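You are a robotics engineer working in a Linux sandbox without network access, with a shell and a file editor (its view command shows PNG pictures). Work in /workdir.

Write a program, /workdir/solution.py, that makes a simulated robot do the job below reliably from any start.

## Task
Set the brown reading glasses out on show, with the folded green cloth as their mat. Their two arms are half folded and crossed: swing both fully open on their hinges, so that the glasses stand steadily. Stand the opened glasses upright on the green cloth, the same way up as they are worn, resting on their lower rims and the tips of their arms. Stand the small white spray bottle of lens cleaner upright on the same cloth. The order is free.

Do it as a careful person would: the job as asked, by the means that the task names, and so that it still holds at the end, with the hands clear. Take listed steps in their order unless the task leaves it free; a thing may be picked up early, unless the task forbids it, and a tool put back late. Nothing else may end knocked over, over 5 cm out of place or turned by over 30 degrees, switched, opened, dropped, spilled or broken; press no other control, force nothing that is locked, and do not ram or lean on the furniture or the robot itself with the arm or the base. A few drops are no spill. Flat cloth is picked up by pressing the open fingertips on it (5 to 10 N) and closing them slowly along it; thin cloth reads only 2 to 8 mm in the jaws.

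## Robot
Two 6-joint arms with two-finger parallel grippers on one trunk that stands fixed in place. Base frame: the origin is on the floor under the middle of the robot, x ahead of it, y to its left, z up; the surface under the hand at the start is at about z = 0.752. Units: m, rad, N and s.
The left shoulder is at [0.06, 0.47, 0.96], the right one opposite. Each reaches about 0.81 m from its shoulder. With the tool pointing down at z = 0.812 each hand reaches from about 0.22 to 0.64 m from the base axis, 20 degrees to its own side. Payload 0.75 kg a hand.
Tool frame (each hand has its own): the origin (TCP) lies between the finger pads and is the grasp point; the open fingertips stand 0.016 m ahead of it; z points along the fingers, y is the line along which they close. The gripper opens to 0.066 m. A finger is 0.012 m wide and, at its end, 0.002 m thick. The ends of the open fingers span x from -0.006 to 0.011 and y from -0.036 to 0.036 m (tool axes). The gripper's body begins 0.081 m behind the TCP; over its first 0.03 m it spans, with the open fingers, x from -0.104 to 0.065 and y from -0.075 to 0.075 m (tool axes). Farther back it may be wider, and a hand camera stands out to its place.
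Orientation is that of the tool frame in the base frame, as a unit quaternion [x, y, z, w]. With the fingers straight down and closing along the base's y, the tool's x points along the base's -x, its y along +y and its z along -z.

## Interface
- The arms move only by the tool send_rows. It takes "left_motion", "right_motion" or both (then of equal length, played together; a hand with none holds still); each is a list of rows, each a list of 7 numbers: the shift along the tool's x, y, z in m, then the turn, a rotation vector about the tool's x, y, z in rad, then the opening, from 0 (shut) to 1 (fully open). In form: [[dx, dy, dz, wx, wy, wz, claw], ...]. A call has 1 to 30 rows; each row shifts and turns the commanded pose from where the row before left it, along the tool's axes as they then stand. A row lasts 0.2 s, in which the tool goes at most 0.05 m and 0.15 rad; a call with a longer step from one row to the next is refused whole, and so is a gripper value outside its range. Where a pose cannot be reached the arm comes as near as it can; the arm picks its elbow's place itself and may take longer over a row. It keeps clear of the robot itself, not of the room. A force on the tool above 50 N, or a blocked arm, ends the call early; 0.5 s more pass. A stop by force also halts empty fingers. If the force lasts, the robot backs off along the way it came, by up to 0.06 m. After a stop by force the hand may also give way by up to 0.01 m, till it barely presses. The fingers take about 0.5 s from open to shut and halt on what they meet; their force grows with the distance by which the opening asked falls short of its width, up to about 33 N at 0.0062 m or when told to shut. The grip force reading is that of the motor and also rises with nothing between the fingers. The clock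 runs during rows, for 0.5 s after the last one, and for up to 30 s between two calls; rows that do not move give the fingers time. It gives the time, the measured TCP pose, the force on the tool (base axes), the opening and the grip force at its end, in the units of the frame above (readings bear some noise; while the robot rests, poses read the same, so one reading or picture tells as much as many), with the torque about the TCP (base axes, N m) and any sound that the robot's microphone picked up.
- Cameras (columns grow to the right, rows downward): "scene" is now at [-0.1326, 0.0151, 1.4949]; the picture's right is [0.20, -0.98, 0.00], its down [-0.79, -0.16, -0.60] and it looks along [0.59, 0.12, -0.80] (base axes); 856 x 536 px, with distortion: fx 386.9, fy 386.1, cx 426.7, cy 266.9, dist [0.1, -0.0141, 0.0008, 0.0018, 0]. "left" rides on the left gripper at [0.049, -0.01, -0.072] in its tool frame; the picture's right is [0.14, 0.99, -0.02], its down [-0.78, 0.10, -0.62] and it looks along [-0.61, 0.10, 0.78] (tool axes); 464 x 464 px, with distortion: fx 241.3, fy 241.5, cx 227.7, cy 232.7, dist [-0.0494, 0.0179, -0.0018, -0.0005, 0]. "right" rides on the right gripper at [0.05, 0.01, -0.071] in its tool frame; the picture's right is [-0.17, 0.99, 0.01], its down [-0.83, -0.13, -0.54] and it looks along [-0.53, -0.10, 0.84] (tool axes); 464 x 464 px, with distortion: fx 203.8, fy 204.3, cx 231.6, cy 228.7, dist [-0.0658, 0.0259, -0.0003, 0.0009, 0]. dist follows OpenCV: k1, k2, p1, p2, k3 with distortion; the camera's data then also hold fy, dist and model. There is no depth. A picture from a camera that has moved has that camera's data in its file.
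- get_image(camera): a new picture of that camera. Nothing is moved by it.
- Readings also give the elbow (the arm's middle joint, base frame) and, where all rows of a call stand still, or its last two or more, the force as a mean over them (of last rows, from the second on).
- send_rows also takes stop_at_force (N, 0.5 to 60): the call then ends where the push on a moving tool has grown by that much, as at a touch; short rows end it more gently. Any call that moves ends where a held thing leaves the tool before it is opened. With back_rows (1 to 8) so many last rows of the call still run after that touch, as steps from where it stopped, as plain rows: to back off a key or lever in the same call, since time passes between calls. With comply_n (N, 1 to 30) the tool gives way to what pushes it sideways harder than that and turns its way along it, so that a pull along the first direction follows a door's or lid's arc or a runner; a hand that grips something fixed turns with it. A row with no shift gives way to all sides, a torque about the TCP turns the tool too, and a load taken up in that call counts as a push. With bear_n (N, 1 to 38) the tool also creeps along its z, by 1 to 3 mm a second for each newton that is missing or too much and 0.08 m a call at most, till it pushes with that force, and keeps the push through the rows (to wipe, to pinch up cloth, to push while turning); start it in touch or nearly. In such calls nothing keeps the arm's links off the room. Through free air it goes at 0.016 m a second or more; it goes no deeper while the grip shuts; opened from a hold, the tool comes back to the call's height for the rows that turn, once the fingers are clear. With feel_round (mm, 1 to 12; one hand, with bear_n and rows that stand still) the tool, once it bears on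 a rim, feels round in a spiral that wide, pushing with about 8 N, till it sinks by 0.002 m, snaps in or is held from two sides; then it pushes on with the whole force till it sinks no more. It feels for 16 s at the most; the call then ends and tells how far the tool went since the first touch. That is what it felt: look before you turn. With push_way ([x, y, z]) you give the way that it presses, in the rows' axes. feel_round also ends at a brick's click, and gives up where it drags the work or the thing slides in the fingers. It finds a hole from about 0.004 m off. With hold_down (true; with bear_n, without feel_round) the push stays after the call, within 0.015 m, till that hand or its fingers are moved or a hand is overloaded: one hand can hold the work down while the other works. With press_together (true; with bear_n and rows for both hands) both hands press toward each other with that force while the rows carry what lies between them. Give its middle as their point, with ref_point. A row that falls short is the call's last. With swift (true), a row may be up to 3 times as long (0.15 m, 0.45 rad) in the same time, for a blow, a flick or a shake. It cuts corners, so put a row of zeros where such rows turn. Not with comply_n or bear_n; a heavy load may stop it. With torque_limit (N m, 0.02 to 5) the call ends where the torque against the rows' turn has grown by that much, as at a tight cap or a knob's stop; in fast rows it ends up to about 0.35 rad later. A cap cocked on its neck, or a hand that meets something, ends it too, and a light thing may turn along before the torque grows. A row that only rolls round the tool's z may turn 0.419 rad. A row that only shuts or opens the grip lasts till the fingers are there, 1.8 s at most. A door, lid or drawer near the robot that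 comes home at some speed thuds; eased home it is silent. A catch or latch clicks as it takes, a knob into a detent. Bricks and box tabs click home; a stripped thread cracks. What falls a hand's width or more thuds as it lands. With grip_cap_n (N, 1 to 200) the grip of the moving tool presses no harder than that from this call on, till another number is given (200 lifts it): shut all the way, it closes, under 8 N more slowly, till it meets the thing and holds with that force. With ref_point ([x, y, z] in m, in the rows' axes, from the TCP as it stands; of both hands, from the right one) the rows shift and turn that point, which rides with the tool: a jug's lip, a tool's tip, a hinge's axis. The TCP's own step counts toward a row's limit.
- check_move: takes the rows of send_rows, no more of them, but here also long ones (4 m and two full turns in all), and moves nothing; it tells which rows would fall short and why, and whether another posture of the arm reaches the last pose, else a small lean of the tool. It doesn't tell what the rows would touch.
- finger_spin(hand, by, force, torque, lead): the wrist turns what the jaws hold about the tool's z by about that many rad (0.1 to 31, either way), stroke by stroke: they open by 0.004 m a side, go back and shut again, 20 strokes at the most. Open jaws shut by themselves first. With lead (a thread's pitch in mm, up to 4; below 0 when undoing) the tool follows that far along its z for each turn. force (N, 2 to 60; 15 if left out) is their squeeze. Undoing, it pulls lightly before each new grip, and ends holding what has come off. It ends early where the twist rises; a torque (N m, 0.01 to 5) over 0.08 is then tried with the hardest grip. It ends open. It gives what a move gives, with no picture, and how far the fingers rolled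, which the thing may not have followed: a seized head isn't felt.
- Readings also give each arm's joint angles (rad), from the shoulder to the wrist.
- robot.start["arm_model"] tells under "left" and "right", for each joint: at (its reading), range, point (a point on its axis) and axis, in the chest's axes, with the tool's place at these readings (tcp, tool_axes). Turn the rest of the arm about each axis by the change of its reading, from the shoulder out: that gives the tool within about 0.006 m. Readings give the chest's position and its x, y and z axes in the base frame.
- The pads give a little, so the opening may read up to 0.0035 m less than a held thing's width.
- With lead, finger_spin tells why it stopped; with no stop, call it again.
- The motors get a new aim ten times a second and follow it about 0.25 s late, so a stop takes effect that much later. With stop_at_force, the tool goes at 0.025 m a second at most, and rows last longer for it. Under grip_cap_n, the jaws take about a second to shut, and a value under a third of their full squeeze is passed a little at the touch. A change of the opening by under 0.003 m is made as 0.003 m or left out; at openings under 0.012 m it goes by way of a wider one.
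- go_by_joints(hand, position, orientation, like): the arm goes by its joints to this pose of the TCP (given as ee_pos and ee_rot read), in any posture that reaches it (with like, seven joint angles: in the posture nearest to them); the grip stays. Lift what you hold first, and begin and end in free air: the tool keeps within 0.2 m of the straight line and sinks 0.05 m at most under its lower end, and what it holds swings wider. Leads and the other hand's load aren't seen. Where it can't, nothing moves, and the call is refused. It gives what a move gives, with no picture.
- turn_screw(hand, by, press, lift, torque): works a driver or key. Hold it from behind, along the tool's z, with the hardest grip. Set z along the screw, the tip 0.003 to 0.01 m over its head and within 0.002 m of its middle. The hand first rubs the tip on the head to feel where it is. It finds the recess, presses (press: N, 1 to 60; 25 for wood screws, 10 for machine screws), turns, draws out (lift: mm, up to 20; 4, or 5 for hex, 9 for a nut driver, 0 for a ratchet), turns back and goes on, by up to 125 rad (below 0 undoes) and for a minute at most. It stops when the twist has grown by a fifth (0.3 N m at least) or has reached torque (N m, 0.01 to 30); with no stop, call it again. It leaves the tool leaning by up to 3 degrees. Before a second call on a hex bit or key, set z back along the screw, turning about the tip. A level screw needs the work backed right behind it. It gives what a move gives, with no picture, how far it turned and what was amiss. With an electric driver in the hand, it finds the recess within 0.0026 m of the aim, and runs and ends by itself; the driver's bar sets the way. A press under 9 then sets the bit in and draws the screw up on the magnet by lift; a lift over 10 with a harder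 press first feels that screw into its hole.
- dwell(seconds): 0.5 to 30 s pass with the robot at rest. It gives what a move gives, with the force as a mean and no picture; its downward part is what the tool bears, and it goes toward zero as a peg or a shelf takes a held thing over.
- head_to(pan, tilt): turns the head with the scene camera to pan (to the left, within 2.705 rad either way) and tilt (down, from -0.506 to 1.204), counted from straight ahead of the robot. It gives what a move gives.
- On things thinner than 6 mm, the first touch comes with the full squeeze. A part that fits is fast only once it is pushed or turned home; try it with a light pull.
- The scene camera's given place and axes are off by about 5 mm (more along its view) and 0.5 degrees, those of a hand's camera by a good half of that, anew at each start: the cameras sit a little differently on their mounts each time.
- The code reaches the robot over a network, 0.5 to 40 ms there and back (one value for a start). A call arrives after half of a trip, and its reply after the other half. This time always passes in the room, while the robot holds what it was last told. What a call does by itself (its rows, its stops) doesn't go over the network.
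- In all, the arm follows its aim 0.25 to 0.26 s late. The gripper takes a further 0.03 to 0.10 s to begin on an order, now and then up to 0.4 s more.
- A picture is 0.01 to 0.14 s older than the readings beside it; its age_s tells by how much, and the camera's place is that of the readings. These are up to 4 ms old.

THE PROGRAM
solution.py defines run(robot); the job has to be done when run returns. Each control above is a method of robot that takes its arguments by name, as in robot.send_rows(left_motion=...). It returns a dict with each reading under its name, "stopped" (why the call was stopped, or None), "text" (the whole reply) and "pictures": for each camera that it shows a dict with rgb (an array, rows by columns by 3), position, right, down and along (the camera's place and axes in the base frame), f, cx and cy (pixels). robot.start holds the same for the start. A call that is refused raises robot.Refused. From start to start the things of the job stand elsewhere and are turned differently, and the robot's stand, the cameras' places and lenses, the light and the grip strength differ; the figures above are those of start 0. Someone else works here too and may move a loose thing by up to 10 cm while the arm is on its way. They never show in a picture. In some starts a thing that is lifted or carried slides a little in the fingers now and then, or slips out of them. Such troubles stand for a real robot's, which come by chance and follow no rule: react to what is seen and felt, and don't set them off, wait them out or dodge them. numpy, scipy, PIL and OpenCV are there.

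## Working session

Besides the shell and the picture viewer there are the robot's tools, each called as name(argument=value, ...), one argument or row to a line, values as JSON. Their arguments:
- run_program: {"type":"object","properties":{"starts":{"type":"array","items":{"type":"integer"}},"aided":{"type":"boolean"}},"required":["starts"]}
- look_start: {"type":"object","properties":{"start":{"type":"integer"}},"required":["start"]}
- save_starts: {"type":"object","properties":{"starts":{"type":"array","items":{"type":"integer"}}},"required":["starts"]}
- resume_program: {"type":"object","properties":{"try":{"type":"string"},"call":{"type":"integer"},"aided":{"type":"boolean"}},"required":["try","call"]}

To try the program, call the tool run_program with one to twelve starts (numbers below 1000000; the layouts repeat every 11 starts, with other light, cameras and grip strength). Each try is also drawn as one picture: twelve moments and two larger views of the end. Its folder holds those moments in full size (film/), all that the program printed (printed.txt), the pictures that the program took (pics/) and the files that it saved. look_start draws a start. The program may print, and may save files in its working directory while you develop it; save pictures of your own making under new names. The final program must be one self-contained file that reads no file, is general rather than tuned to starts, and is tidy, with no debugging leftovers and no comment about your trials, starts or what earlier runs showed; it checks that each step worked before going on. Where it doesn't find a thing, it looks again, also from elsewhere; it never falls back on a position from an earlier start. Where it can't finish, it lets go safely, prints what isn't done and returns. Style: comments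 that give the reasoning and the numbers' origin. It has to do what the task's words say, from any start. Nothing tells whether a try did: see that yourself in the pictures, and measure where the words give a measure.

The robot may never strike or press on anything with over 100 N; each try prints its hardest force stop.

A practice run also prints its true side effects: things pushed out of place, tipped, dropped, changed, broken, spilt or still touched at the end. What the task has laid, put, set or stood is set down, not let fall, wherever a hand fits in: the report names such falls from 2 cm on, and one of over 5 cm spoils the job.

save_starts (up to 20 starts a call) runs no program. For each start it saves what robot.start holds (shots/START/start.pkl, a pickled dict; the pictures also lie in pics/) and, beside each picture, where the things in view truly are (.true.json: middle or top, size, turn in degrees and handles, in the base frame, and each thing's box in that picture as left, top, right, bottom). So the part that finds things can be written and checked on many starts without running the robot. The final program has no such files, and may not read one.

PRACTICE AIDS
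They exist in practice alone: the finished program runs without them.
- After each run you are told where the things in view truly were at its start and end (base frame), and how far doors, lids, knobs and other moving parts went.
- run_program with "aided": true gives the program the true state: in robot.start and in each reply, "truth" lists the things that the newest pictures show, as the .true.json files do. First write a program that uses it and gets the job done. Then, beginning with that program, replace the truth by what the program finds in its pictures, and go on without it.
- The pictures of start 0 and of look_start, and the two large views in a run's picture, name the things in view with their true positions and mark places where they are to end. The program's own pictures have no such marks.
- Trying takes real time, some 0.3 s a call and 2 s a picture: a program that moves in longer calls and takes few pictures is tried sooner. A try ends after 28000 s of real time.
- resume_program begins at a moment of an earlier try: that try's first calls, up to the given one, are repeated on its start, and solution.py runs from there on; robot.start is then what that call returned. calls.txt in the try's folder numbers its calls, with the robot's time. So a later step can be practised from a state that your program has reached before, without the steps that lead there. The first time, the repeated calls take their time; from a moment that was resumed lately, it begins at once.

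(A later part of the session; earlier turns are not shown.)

```bash
cd /workdir && wc -l dev/p*.py && cat dev/build.sh && cat dev/ed.py && cat dev/p6_job.py
```

```text
  154 dev/p1_kin.py
   44 dev/p2_body.py
  682 dev/p3_see.py
  102 dev/p4_arms.py
  388 dev/p5_plan.py
  470 dev/p6_job.py
 1840 total
#!/bin/bash
cd /workdir; cat dev/p1_kin.py dev/p2_body.py dev/p3_see.py dev/p4_arms.py dev/p5_plan.py dev/p6_job.py > solution.py
[ "$1" = final ] || cat dev/tail.py >> solution.py
python3 -c "import solution"
def sub(f,a,b):
    s=open(f).read(); assert s.count(a)==1,(f,a,s.count(a)); open(f,'w').write(s.replace(a,b))
def between(f,a,b,new):
    s=open(f).read(); i=s.index(a); j=s.index(b,i); open(f,'w').write(s[:i]+new+s[j:])
KIN,BODY,SEE,ARMS,PLAN,JOB,TAIL=['dev/'+n+'.py' for n in 'p1_kin p2_body p3_see p4_arms p5_plan p6_job tail'.split()]


# ---------------------------------------------------------------- finding the things

# Out of the scene camera's way: high, near the own shoulder, fingers down.
PARKED = {"left": np.array([-0.25, -0.35, 1.75, 0, 1.55, 0]), "right": np.array([0.25, -0.35, 1.75, 0, 1.55, 0])}
THINGS = (CLOTH, GLASSES, BOTTLE)
# The distance at which each fills the picture above the fingers, and a slope of sight at which its height shows.
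SIGHT = {CLOTH: (0.29, 55 * DEG), GLASSES: (0.24, 55 * DEG), BOTTLE: (0.23, 42 * DEG)}
SEARCH_SIGHT = (0.3, 55 * DEG)


class Lookout:
    """Finds the things with the scene camera, and measures them with the hands' cameras."""

    def __init__(self, arms, planner):
        self.arms, self.belief, self.planner = arms, arms.belief, planner
        self.lost = set(THINGS)

    def travel(self, hand, pose, opening=None):
        self.arms.play(hand, self.planner.swing(hand, pose, max(self.arms.gaps[hand], opening or 0)), opening)

    def park(self, *hands):
        for hand in hands:
            if abs(self.arms.true_joints(hand) - PARKED[hand]).max() > 0.15:
                self.travel(hand, tool_at(hand, PARKED[hand]))

    def view_of(self, target, shape=None, hands=HANDS, prefer=None, shun=()):
        """A picture of a point, by whichever of these hands has the best view; None if none has any."""
        if len(hands) > 1:
            hands = sorted(hands, key=lambda hand: np.linalg.norm(target - SHOULDER[hand]))
        for hand in hands:
            if len(hands) > 1:
                self.park(OTHER[hand])
            cost, pose = self.planner.viewpoint(hand, target, *SIGHT.get(shape, SEARCH_SIGHT), shape, prefer, shun)
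            if np.isfinite(cost):
                self.travel(hand, pose, FULL_GAP)
                return self.arms.picture(hand)
        return None

    def middle(self, shape):
        return apply(self.planner.pose(shape), shape.MIDDLE * self.planner.size(shape))

    def see(self, shape, view, share=0.25):
        """Fit a thing where it is expected, and learn from it if at least this share of it is in plain sight."""
        fit = self.belief.match(shape, view)
        if not fit.is_plain(share) or fit.surprise > 5.5 or (shape in self.lost and fit.likeness < 0.4):
            return None
        self.belief.accept(shape, view, fit)
        return fit

    def misses(self, shape, view):
        """Whether a picture lacks a thing that it ought to show. That much can be told even between the fingers."""
        fit = self.belief.match(shape, view)
        return fit.share_seen() > 0.1 and fit.support() < 0.27

    def look(self, shape, hands=HANDS, prefer=None):
        """Measure a thing from close by, and again from another side if the picture leaves a doubt."""
        tried, shown = [], None
        for _ in range(2):
            view = self.view_of(self.middle(shape), shape, hands, prefer, tried)
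            if view is None:
                break
            if shape is CLOTH and shape in self.lost:
                self.turn_cloth(view)
            fit = self.see(shape, view, 0.2 if shape.name in self.belief.holder else 0.5)
            if fit:
                shown = view
                if shape is not GLASSES or all(fit.share_seen(part) > 0.4 for part in GLASSES.SIDES):
                    break
            else:
                self.belief.loosen(shape.name, 6 * DEG, FOLDS)
            tried.append(self.belief.eye(view)[:3, 3])
        if shown is None:
            self.lose(shape)
        return shown

    def lose(self, shape):
        self.lost.add(shape)
        raise Setback(f"the {shape.name}: not where expected")

    def turn_cloth(self, view):
        """From afar the cloth's four sides look alike; settle which is which."""
        index, merits = self.belief.at["cloth"][3], []
        self.belief.loosen("cloth", [0.002, 0.002, 1.5 * DEG, 0.01], [0, 1, 3, SIZE])
        for _ in range(4):
            merits.append(self.belief.match(CLOTH, view).support())
            self.belief.x[index] += np.pi / 2
        self.belief.x[index] += np.pi / 2 * np.argmax(merits)

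    def footing(self, shape, inside):
        """Height over the desk mat, its uncertainty and that of the tilt, for a thing whose points lie so far inside the cloth."""
        if shape is CLOTH or np.max(inside) < -0.02:
            return (-0.0017 if shape is CLOTH else -0.0005), 0.001, 0.5 * DEG  # the bare wood is 2 mm under the mat
        top = self.belief["cloth"][2] + CLOTH.TOP * self.planner.size(CLOTH) - self.planner.desk
        return (top, 0.002, 3 * DEG) if np.min(inside) > 0 else (top / 2, top / 2, 5 * DEG)

    def rest(self, shape):
        """Tell the filter that a thing rests on the desk or the cloth."""
        state, at = self.belief[shape.name], self.belief.at
        inside = 0 if shape is CLOTH else self.planner.on_cloth(apply(state_pose(state), shape.balls(state)[:, :3]))
        height, give, tilt = self.footing(shape, inside)
        lying = state[5] > 1
        resting = [height + lying * BOTTLE.RADIUS * state[6], 0, lying * np.pi / 2]
        self.belief.learn_zero(lambda x: x[at[shape.name][[2, 4, 5]]] - resting - [x[at["desk"][0]], 0, 0], [give, tilt, tilt])

    def search(self, shape, view, around=None):
        """Fits of a thing anywhere within reach on the desk, or near a point; the best first."""
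        belief, eye = self.belief, self.belief.eye(view)
        step = SEARCH_STEP * (0.4 if shape is BOTTLE else 1)  # the bottle is narrow
        places = np.mgrid[0.2:0.85:step, -0.7:0.8:step, 0:1].reshape(3, -1).T + UP * self.planner.desk
        places = places[np.min([np.linalg.norm(places - SHOULDER[hand], axis=1) for hand in HANDS], axis=0) < REACH]
        height, give, tilt = 0.0, 0.001, 0.01
        if around is not None:
            places = places[np.linalg.norm(places[:, :2] - around[:2], axis=1) < 0.15]
            height, give, _ = self.footing(shape, 0 if shape is CLOTH else self.planner.on_cloth(places))
            tilt = 0.06  # a hand's camera may still be that far off
        like = np.r_[np.zeros(6), shape.EXTRA]
        sizes = np.multiply(shape.SIZES, self.planner.size(CLOTH) if "cloth" in belief else 1)
        sigma = np.r_[0.008, 0.008, give, 0.1, tilt, tilt, np.array(shape.EXTRA_SIGMA) / 2]
        matcher = Matcher(shape, view, eye, places)
        fits = []
        if shape.name in belief:
            like[6:], sizes = belief[shape.name][6:], [self.planner.size(shape)]
            sigma[6:] = np.maximum(sigma[6:] / 2, belief.sigma(shape.name)[6:])
            for upset in shape.mishaps(like):
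                fits += matcher.search(places + UP * (height + upset[2]), upset, sizes, shape.YAWS, sigma, 3)
        fits += matcher.search(places + UP * height, like, sizes, shape.YAWS, sigma, 24)
        return sorted(fits, key=lambda fit: -fit.merit())

    def adopt(self, shape, view, fit):
        """Believe a thing to rest where a search has found it."""
        belief, name = self.belief, shape.name
        if name not in belief:
            belief.reset(name, fit.state, np.ones(len(fit.state)))
            # Desk and things are scaled together, the glasses by some percent more.
            belief.learn_zero(lambda x: x[belief.at[name][6]] / shape.EXTRA[0] - x[belief.at["desk"]] / 0.749,
                              [0.06 if shape is GLASSES else 0.02])
        belief.reset(name, fit.state[POSE], [0.1, 0.1, 0.1, 0.3, 0.3, 0.3], POSE)
        belief.reset(name, fit.state[FOLDS], 8 * DEG, FOLDS)
        self.rest(shape)
        belief.accept(shape, view, fit)

    def scene_fits(self, shape, pan):
        """A scene picture, and the best fits in it at three different places."""
        self.park(*HANDS)
        self.arms.turn_head(pan, 0.87)  # this tilt centres the desk
        view, fits = self.arms.picture("scene"), []
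        for fit in self.search(shape, view):
            if fit.merit() > 0.4 and all(np.linalg.norm(fit.state[:2] - other.state[:2]) > 0.025 for other in fits):
                fits.append(fit)
        return view, fits[:3]

    def leads(self, shape):
        """Pictures and fits that may show a lost thing, the likeliest first."""
        def from_close(places):
            for place in places:
                place = np.r_[place[:2], self.planner.desk]
                view = self.view_of(place)
                for fit in self.search(shape, view, place)[:1] if view else ():
                    if fit.is_plain(0.4) and fit.likeness > 0.4:
                        yield view, fit

        if shape.name in self.belief:
            yield from from_close([self.middle(shape)])
        for pan in (0.0, 0.4):
            view, fits = self.scene_fits(shape, pan)
            yield from ((view, fit) for fit in fits)
        yield from from_close([fit.state for fit in fits] + list(grid_of((0.33, 0.53), (0.1, 0.3, 0.5, -0.1, -0.3))))

    def find(self, shape):
        """Follow the leads until a close look bears one out."""
        if shape.name in self.belief:  # what moved the glasses may have moved their arms too
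            self.belief.loosen(shape.name, 12 * DEG, FOLDS)
        for view, fit in self.leads(shape):
            before = self.belief.copy()
            self.adopt(shape, view, fit)
            try:
                self.look(shape)
            except Setback:
                self.belief.restore(before)
                continue
            self.lost.discard(shape)
            if shape is not CLOTH:
                self.planner.found_at.setdefault(shape, self.middle(shape)[:2])
            return True
        return False


# ---------------------------------------------------------------- the job

FULLY_OPEN = 2.5 * DEG  # a fold is measured to about 0.7 degrees
GRIP_FORCE = 15  # N: holds the bridge against a push on an arm, and does not crush frame or bottle
# Along and about the tool's axes: what a held thing usually yields between two looks, and what if it slides.
CREEP = np.array([0.0015, 0.001, 0.0015, 0.025, 0.05, 0.025])
SLIDE = np.array([0.006, 0.002, 0.006, 0.1, 0.25, 0.1])


class Job:
    def __init__(self, robot):
        self.arms = Arms(robot)
        self.belief = self.arms.belief
        self.planner = Planner(self.arms)
        self.lookout = Lookout(self.arms, self.planner)
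        self.spare_yaws = itertools.cycle(np.array([90, 45, 135, 0]) * DEG)  # another each time, lest a dead end repeat

    # ------------------------------------------------------------ how things stand

    def folded_arms(self, limit):
        """The arms that are not yet open. The less folded one lies on top of the other, so it comes first."""
        folds = self.belief["glasses"][7:]
        return [int(i) + 1 for i in np.argsort(folds) if folds[i] > limit]

    def is_upright(self, shape, within):
        return self.planner.pose(shape)[2, 2] > np.cos(within)

    def stands_on_cloth(self, shape):
        return (shape.name not in self.belief.holder and self.is_upright(shape, 8 * DEG)
                and self.planner.margin(shape, self.planner.pose(shape)) > -0.003)

    def undone(self):
        if self.lookout.lost:
            return [f"the {shape.name} could not be found" for shape in THINGS if shape in self.lookout.lost]
        checks = ((not self.folded_arms(2 * FULLY_OPEN), "the glasses are not fully open"),
                  (self.stands_on_cloth(GLASSES), "the glasses do not stand on the cloth"),
                  (self.stands_on_cloth(BOTTLE), "the bottle does not stand on the cloth"))
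        return [words for done, words in checks if not done]

    def measure_hold(self, shape, hand, prefer=None):
        """See with the free hand's camera how a thing sits in the other hand; gives the picture."""
        self.belief.slip(shape.name, SLIDE / 2)
        return self.lookout.look(shape, [OTHER[hand]], prefer)

    def check_hold(self, shape, hand):
        """The bottle shows in the jaws' opening; the bridge is too thin for that and has to be seen."""
        if (self.lookout.misses(shape, self.arms.picture(hand)) if shape is GLASSES
                else abs(self.arms.gaps[hand] - HELD_GAP[shape] * self.planner.size(shape)) > 0.005):
            self.measure_hold(shape, hand)

    # ------------------------------------------------------------ picking up and setting down

    def pick_up(self, shape, part=None):
        arms, planner, lookout = self.arms, self.planner, self.lookout
        hand, hold = planner.choose_grasp(shape, part)
        lookout.park(OTHER[hand])
        lookout.look(shape, [hand], prefer=planner.pose(shape) @ hold)
        # Each look on the way in shows whether someone has moved the thing. In doubt, back out and look again.
        standoff = 0.07 if shape is GLASSES else 0.095
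        lookout.travel(hand, backed(planner.pose(shape) @ hold, standoff), FULL_GAP)
        for again in (False, True):
            if not lookout.see(shape, arms.picture(hand)):
                lookout.lose(shape)
            arms.straight(hand, backed(planner.pose(shape) @ hold, 0.045), opening=OPEN_GAP[shape])
            arms.straight(hand, planner.pose(shape) @ hold, 0.012, within=0.0015)
            if again or not lookout.misses(shape, arms.picture(hand)):
                break
            arms.straight(hand, backed(arms.true_tool(hand), standoff))
            arms.grip(hand, [FULL_GAP])
        self.take(shape, hand)
        self.check_hold(shape, hand)
        return hand

    def take(self, shape, hand):
        """Shut the fingers gently on a thing, which centres it and squares it up, and lift it."""
        arms, belief = self.arms, self.belief
        arms.grip(hand, [*np.linspace(arms.opening[hand], HELD_GAP[shape] + 0.006, 4), 0, 0, 0, 0], grip_cap_n=GRIP_FORCE)
        belief.hand_over(shape.name, arms, hand)
        belief.slip(shape.name, [0.0015, 0.004, 0.0015, 0.15, 0.04, 0.15])
        belief.loosen(shape.name, 5 * DEG, FOLDS)  # the tips of the glasses' arms drag on the desk meanwhile
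        points, to_tool = shape.PINCHED * self.planner.size(shape), inverse(arms.tools[hand])
        belief.learn_zero(lambda x: apply(to_tool @ state_pose(x[belief.at[shape.name]]), points)[:, 1],
                          [0.0007] * len(points))
        arms.follow(hand, self.planner.lift(shape, hand, self.planner.hold_of(shape, hand))[1])

    def release(self, shape, hand):
        """Open the fingers just clear of a thing, letting it settle first while the pads still guide it."""
        self.belief.hand_over(shape.name, self.arms, None)
        self.belief.loosen(shape.name, [0.003, 0.003, 0.005, 0.04, 0.05, 0.05])
        self.arms.grip(hand, [self.arms.opening[hand]] * 4, grip_cap_n=1)
        self.arms.grip(hand, np.minimum(self.arms.gaps[hand] + np.array([0.004, 0.008, 0.012]), FULL_GAP))

    def withdraw(self, hand):
        """Back a low hand out along its fingers, opening them some more if they are round something."""
        arms, tool = self.arms, self.arms.true_tool(hand)
        if tool[2, 3] < self.planner.desk + 0.13:
            if arms.opening[hand] > 0:
                arms.grip(hand, [min(arms.opening[hand] + 0.018, FULL_GAP)])
            way = np.array(line(tool, backed(tool, 0.09), 0.015))
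            arms.follow(hand, way[np.minimum.accumulate(arms.room(hand, way)) > -0.15])

    def lower(self, hand, tool, press):
        """Bring a hand straight down to a pose, on the way pressing this much deeper."""
        arms = self.arms

        def height():
            return (arms.true_tool(hand) - tool)[2, 3]

        arms.straight(hand, shifted(tool, UP * max(height(), 0.015)))
        arms.straight(hand, shifted(tool, UP * 0.013), 0.008, within=0.0015)
        deepest = shifted(tool, -UP * press)
        arms.follow(hand, line(arms.true_tool(hand), deepest, 0.004) + [deepest] * 5 + line(deepest, tool, 0.003))
        # Only the height is corrected now; a move to the side would drag the thing's foot.
        for _ in range(2):
            if height() > 0.002 or (press and height() < -0.001):
                arms.follow(hand, [shifted(arms.true_tool(hand), -UP * height())] * 2)
        # If the hand is still high, the thing bears on something, unless the arm is at its limit.
        if height() > 0.008 and "out of reach" in arms.reply["text"]:
            raise Setback(f"the {hand} hand could not be lowered")

    def put_down(self, shape, hand, goal, press=0.0):
        """Set a thing down under the other hand's camera, and see that it stands."""
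        lookout = self.lookout
        self.lower(hand, goal @ self.planner.hold_of(shape, hand), press)
        self.release(shape, hand)
        if shape is BOTTLE:  # if it has tipped, the hand may still be propping it up
            self.belief.loosen("bottle", 8 * DEG, [4, 5])
            if lookout.see(shape, self.arms.picture(OTHER[hand])) and not self.is_upright(shape, 5 * DEG):
                self.take(shape, hand)
                raise Setback("the bottle would not stand")
        lookout.rest(shape)
        self.withdraw(hand)
        lookout.see(CLOTH, lookout.look(shape, [hand]), 0.4)

    def set_aside(self, shape, hand):
        """Set a held thing on the bare desk, where it can be taken with a better hold or by the other hand."""
        self.lookout.park(OTHER[hand])
        chart, index = self.planner.to_spare_place(shape, hand, next(self.spare_yaws))
        self.arms.follow(hand, chart.way_to(index))
        self.measure_hold(shape, hand)
        self.put_down(shape, hand, self.planner.levelled(chart.poses[index], chart.hold, -0.002))

    def stand_on_cloth(self, shape, hand):
        planner, lookout = self.planner, self.lookout
        lookout.park(OTHER[hand])
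        cost, chart, index = planner.to_cloth(shape, hand, planner.hold_of(shape, hand), planner.pose(shape))
        if not np.isfinite(cost):
            self.set_aside(shape, hand)
            return
        self.arms.follow(hand, chart.way_to(index))
        if not lookout.see(CLOTH, self.measure_hold(shape, hand), 0.4):
            lookout.look(CLOTH, [OTHER[hand]])
        self.put_down(shape, hand, planner.goals(shape)[0][index], PRESS_DEPTH[shape])

    # ------------------------------------------------------------ opening the glasses

    def open_arm(self, part, holder, beyond):
        """Swing an arm of the held glasses open with the other hand's shut fingers; False if there is no way to."""
        arms, planner, lookout, pusher = self.arms, self.planner, self.lookout, OTHER[holder]
        cost, chart, index, axes, length = planner.to_push(part, holder, planner.hold_of(GLASSES, holder), planner.pose(GLASSES))
        if cost > 3 * REGRASP:
            return False

        def path():
            return planner.pose(GLASSES) @ planner.push_path(part, axes, length, beyond)

        way = chart.way_to(index)
        if ball_gap(arm_balls(holder, way, 0.0), planner.arm_now(pusher)).min() < 0.025:
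            lookout.park(pusher)
        arms.follow(holder, way)
        self.measure_hold(GLASSES, holder, prefer=path()[0])
        lookout.travel(pusher, path()[0], 0.0)
        self.belief.slip("glasses", CREEP / 2)
        view = arms.picture(pusher)
        if not lookout.see(GLASSES, view) and lookout.misses(GLASSES, view):
            lookout.lose(GLASSES)
        _, inside, *arc, off, above = path()
        # From now on the arm may stand anywhere between its old fold and the stop.
        fold = self.belief["glasses"][SIZE + part]
        self.belief.reset("glasses", fold / 4, fold / 3 + 3 * DEG, SIZE + part)
        self.belief.loosen("glasses", 3 * DEG, FOLDS)
        arms.straight(pusher, backed(inside, 0.03), within=0.003)
        arms.straight(pusher, inside, 0.01)
        arms.follow(pusher, [pose for a, b in zip([inside] + arc, arc) for pose in line(a, b, 0.006)])
        arms.straight(pusher, arc[-1], within=0.0015)
        arms.follow(pusher, line(arc[-1], off, 0.006) + line(off, above))
        self.measure_hold(GLASSES, holder)
        return True

    def set_out_glasses(self):
        folded = self.folded_arms(FULLY_OPEN)
        holder = self.pick_up(GLASSES, folded[0] if folded else None)
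        for part in folded:
            # Past the stop, the pads and the soft wrist give way; push farther only if that was not enough.
            for beyond in (0.006, 0.009):
                if part in self.folded_arms(FULLY_OPEN) and not self.open_arm(part, holder, beyond):
                    break
            if part in self.folded_arms(2 * FULLY_OPEN):
                self.set_aside(GLASSES, holder)
                return
        self.stand_on_cloth(GLASSES, holder)

    # ------------------------------------------------------------ the whole

    def free_hands(self):
        """After a setback: get both hands empty and clear, without letting anything fall."""
        holders = {self.belief.holder[s.name][0]: s for s in THINGS if s.name in self.belief.holder}
        for hand in HANDS:
            if hand not in holders:
                self.withdraw(hand)
        for hand, shape in holders.items():
            try:
                self.lookout.lost.discard(shape)
                self.belief.slip(shape.name, SLIDE)
                self.measure_hold(shape, hand)
                self.set_aside(shape, hand)
            except Setback:
                self.lookout.lost.add(shape)
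                if shape.name in self.belief.holder:
                    self.let_go(shape, hand)

    def let_go(self, shape, hand):
        """Open a hand; if anything may still be between its fingers, first lower it to where that would stand."""
        tool = self.arms.true_tool(hand)
        floor = self.planner.desk + (CLOTH.TOP if self.planner.on_cloth(tool[:3, 3]) > -0.06 else 0)
        drop = tool[2, 3] - floor - shape.GRASP[2] * self.planner.size(shape) - 0.002
        try:
            if self.arms.gaps[hand] > 0.001 and drop > 0:
                self.arms.straight(hand, shifted(tool, -UP * drop), 0.006)
        finally:
            self.release(shape, hand)
        self.withdraw(hand)

    def next_step(self):
        """Do the next thing that is not done; True when nothing is left that can be done."""
        for shape in THINGS:
            if shape in self.lookout.lost and not self.lookout.find(shape):
                return True
        if self.folded_arms(2 * FULLY_OPEN) or not self.stands_on_cloth(GLASSES):
            # The glasses need the whole cloth; the bottle then goes between their arms.
            if self.planner.on_cloth(self.lookout.middle(BOTTLE)) > -0.04:
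                self.set_aside(BOTTLE, self.pick_up(BOTTLE))
            else:
                self.set_out_glasses()
        elif not self.stands_on_cloth(BOTTLE):
            self.stand_on_cloth(BOTTLE, self.pick_up(BOTTLE))
        else:
            self.belief.loosen("glasses", CREEP)
            self.belief.loosen("glasses", 3 * DEG, FOLDS)
            view = self.lookout.look(GLASSES)
            for shape in (CLOTH, BOTTLE):
                if not self.lookout.see(shape, view, 0.4):
                    self.lookout.look(shape)
            return not self.undone()
        return False

    def run(self):
        upset = False
        for _ in range(24):
            try:
                if upset:
                    self.free_hands()
                upset = False
                if self.next_step():
                    break
            except Setback as setback:
                print("Setback:", setback)
                upset = True
        try:
            for shape in THINGS:
                if shape.name in self.belief.holder:
                    self.let_go(shape, self.belief.holder[shape.name][0])
            self.free_hands()
            self.lookout.park(*HANDS)
        except Setback as setback:
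            print("The hands could not be parked:", setback)
        print("Not done: " + "; ".join(self.undone()) if self.undone() else "Done.")


def run(robot):
    Job(robot).run()
```

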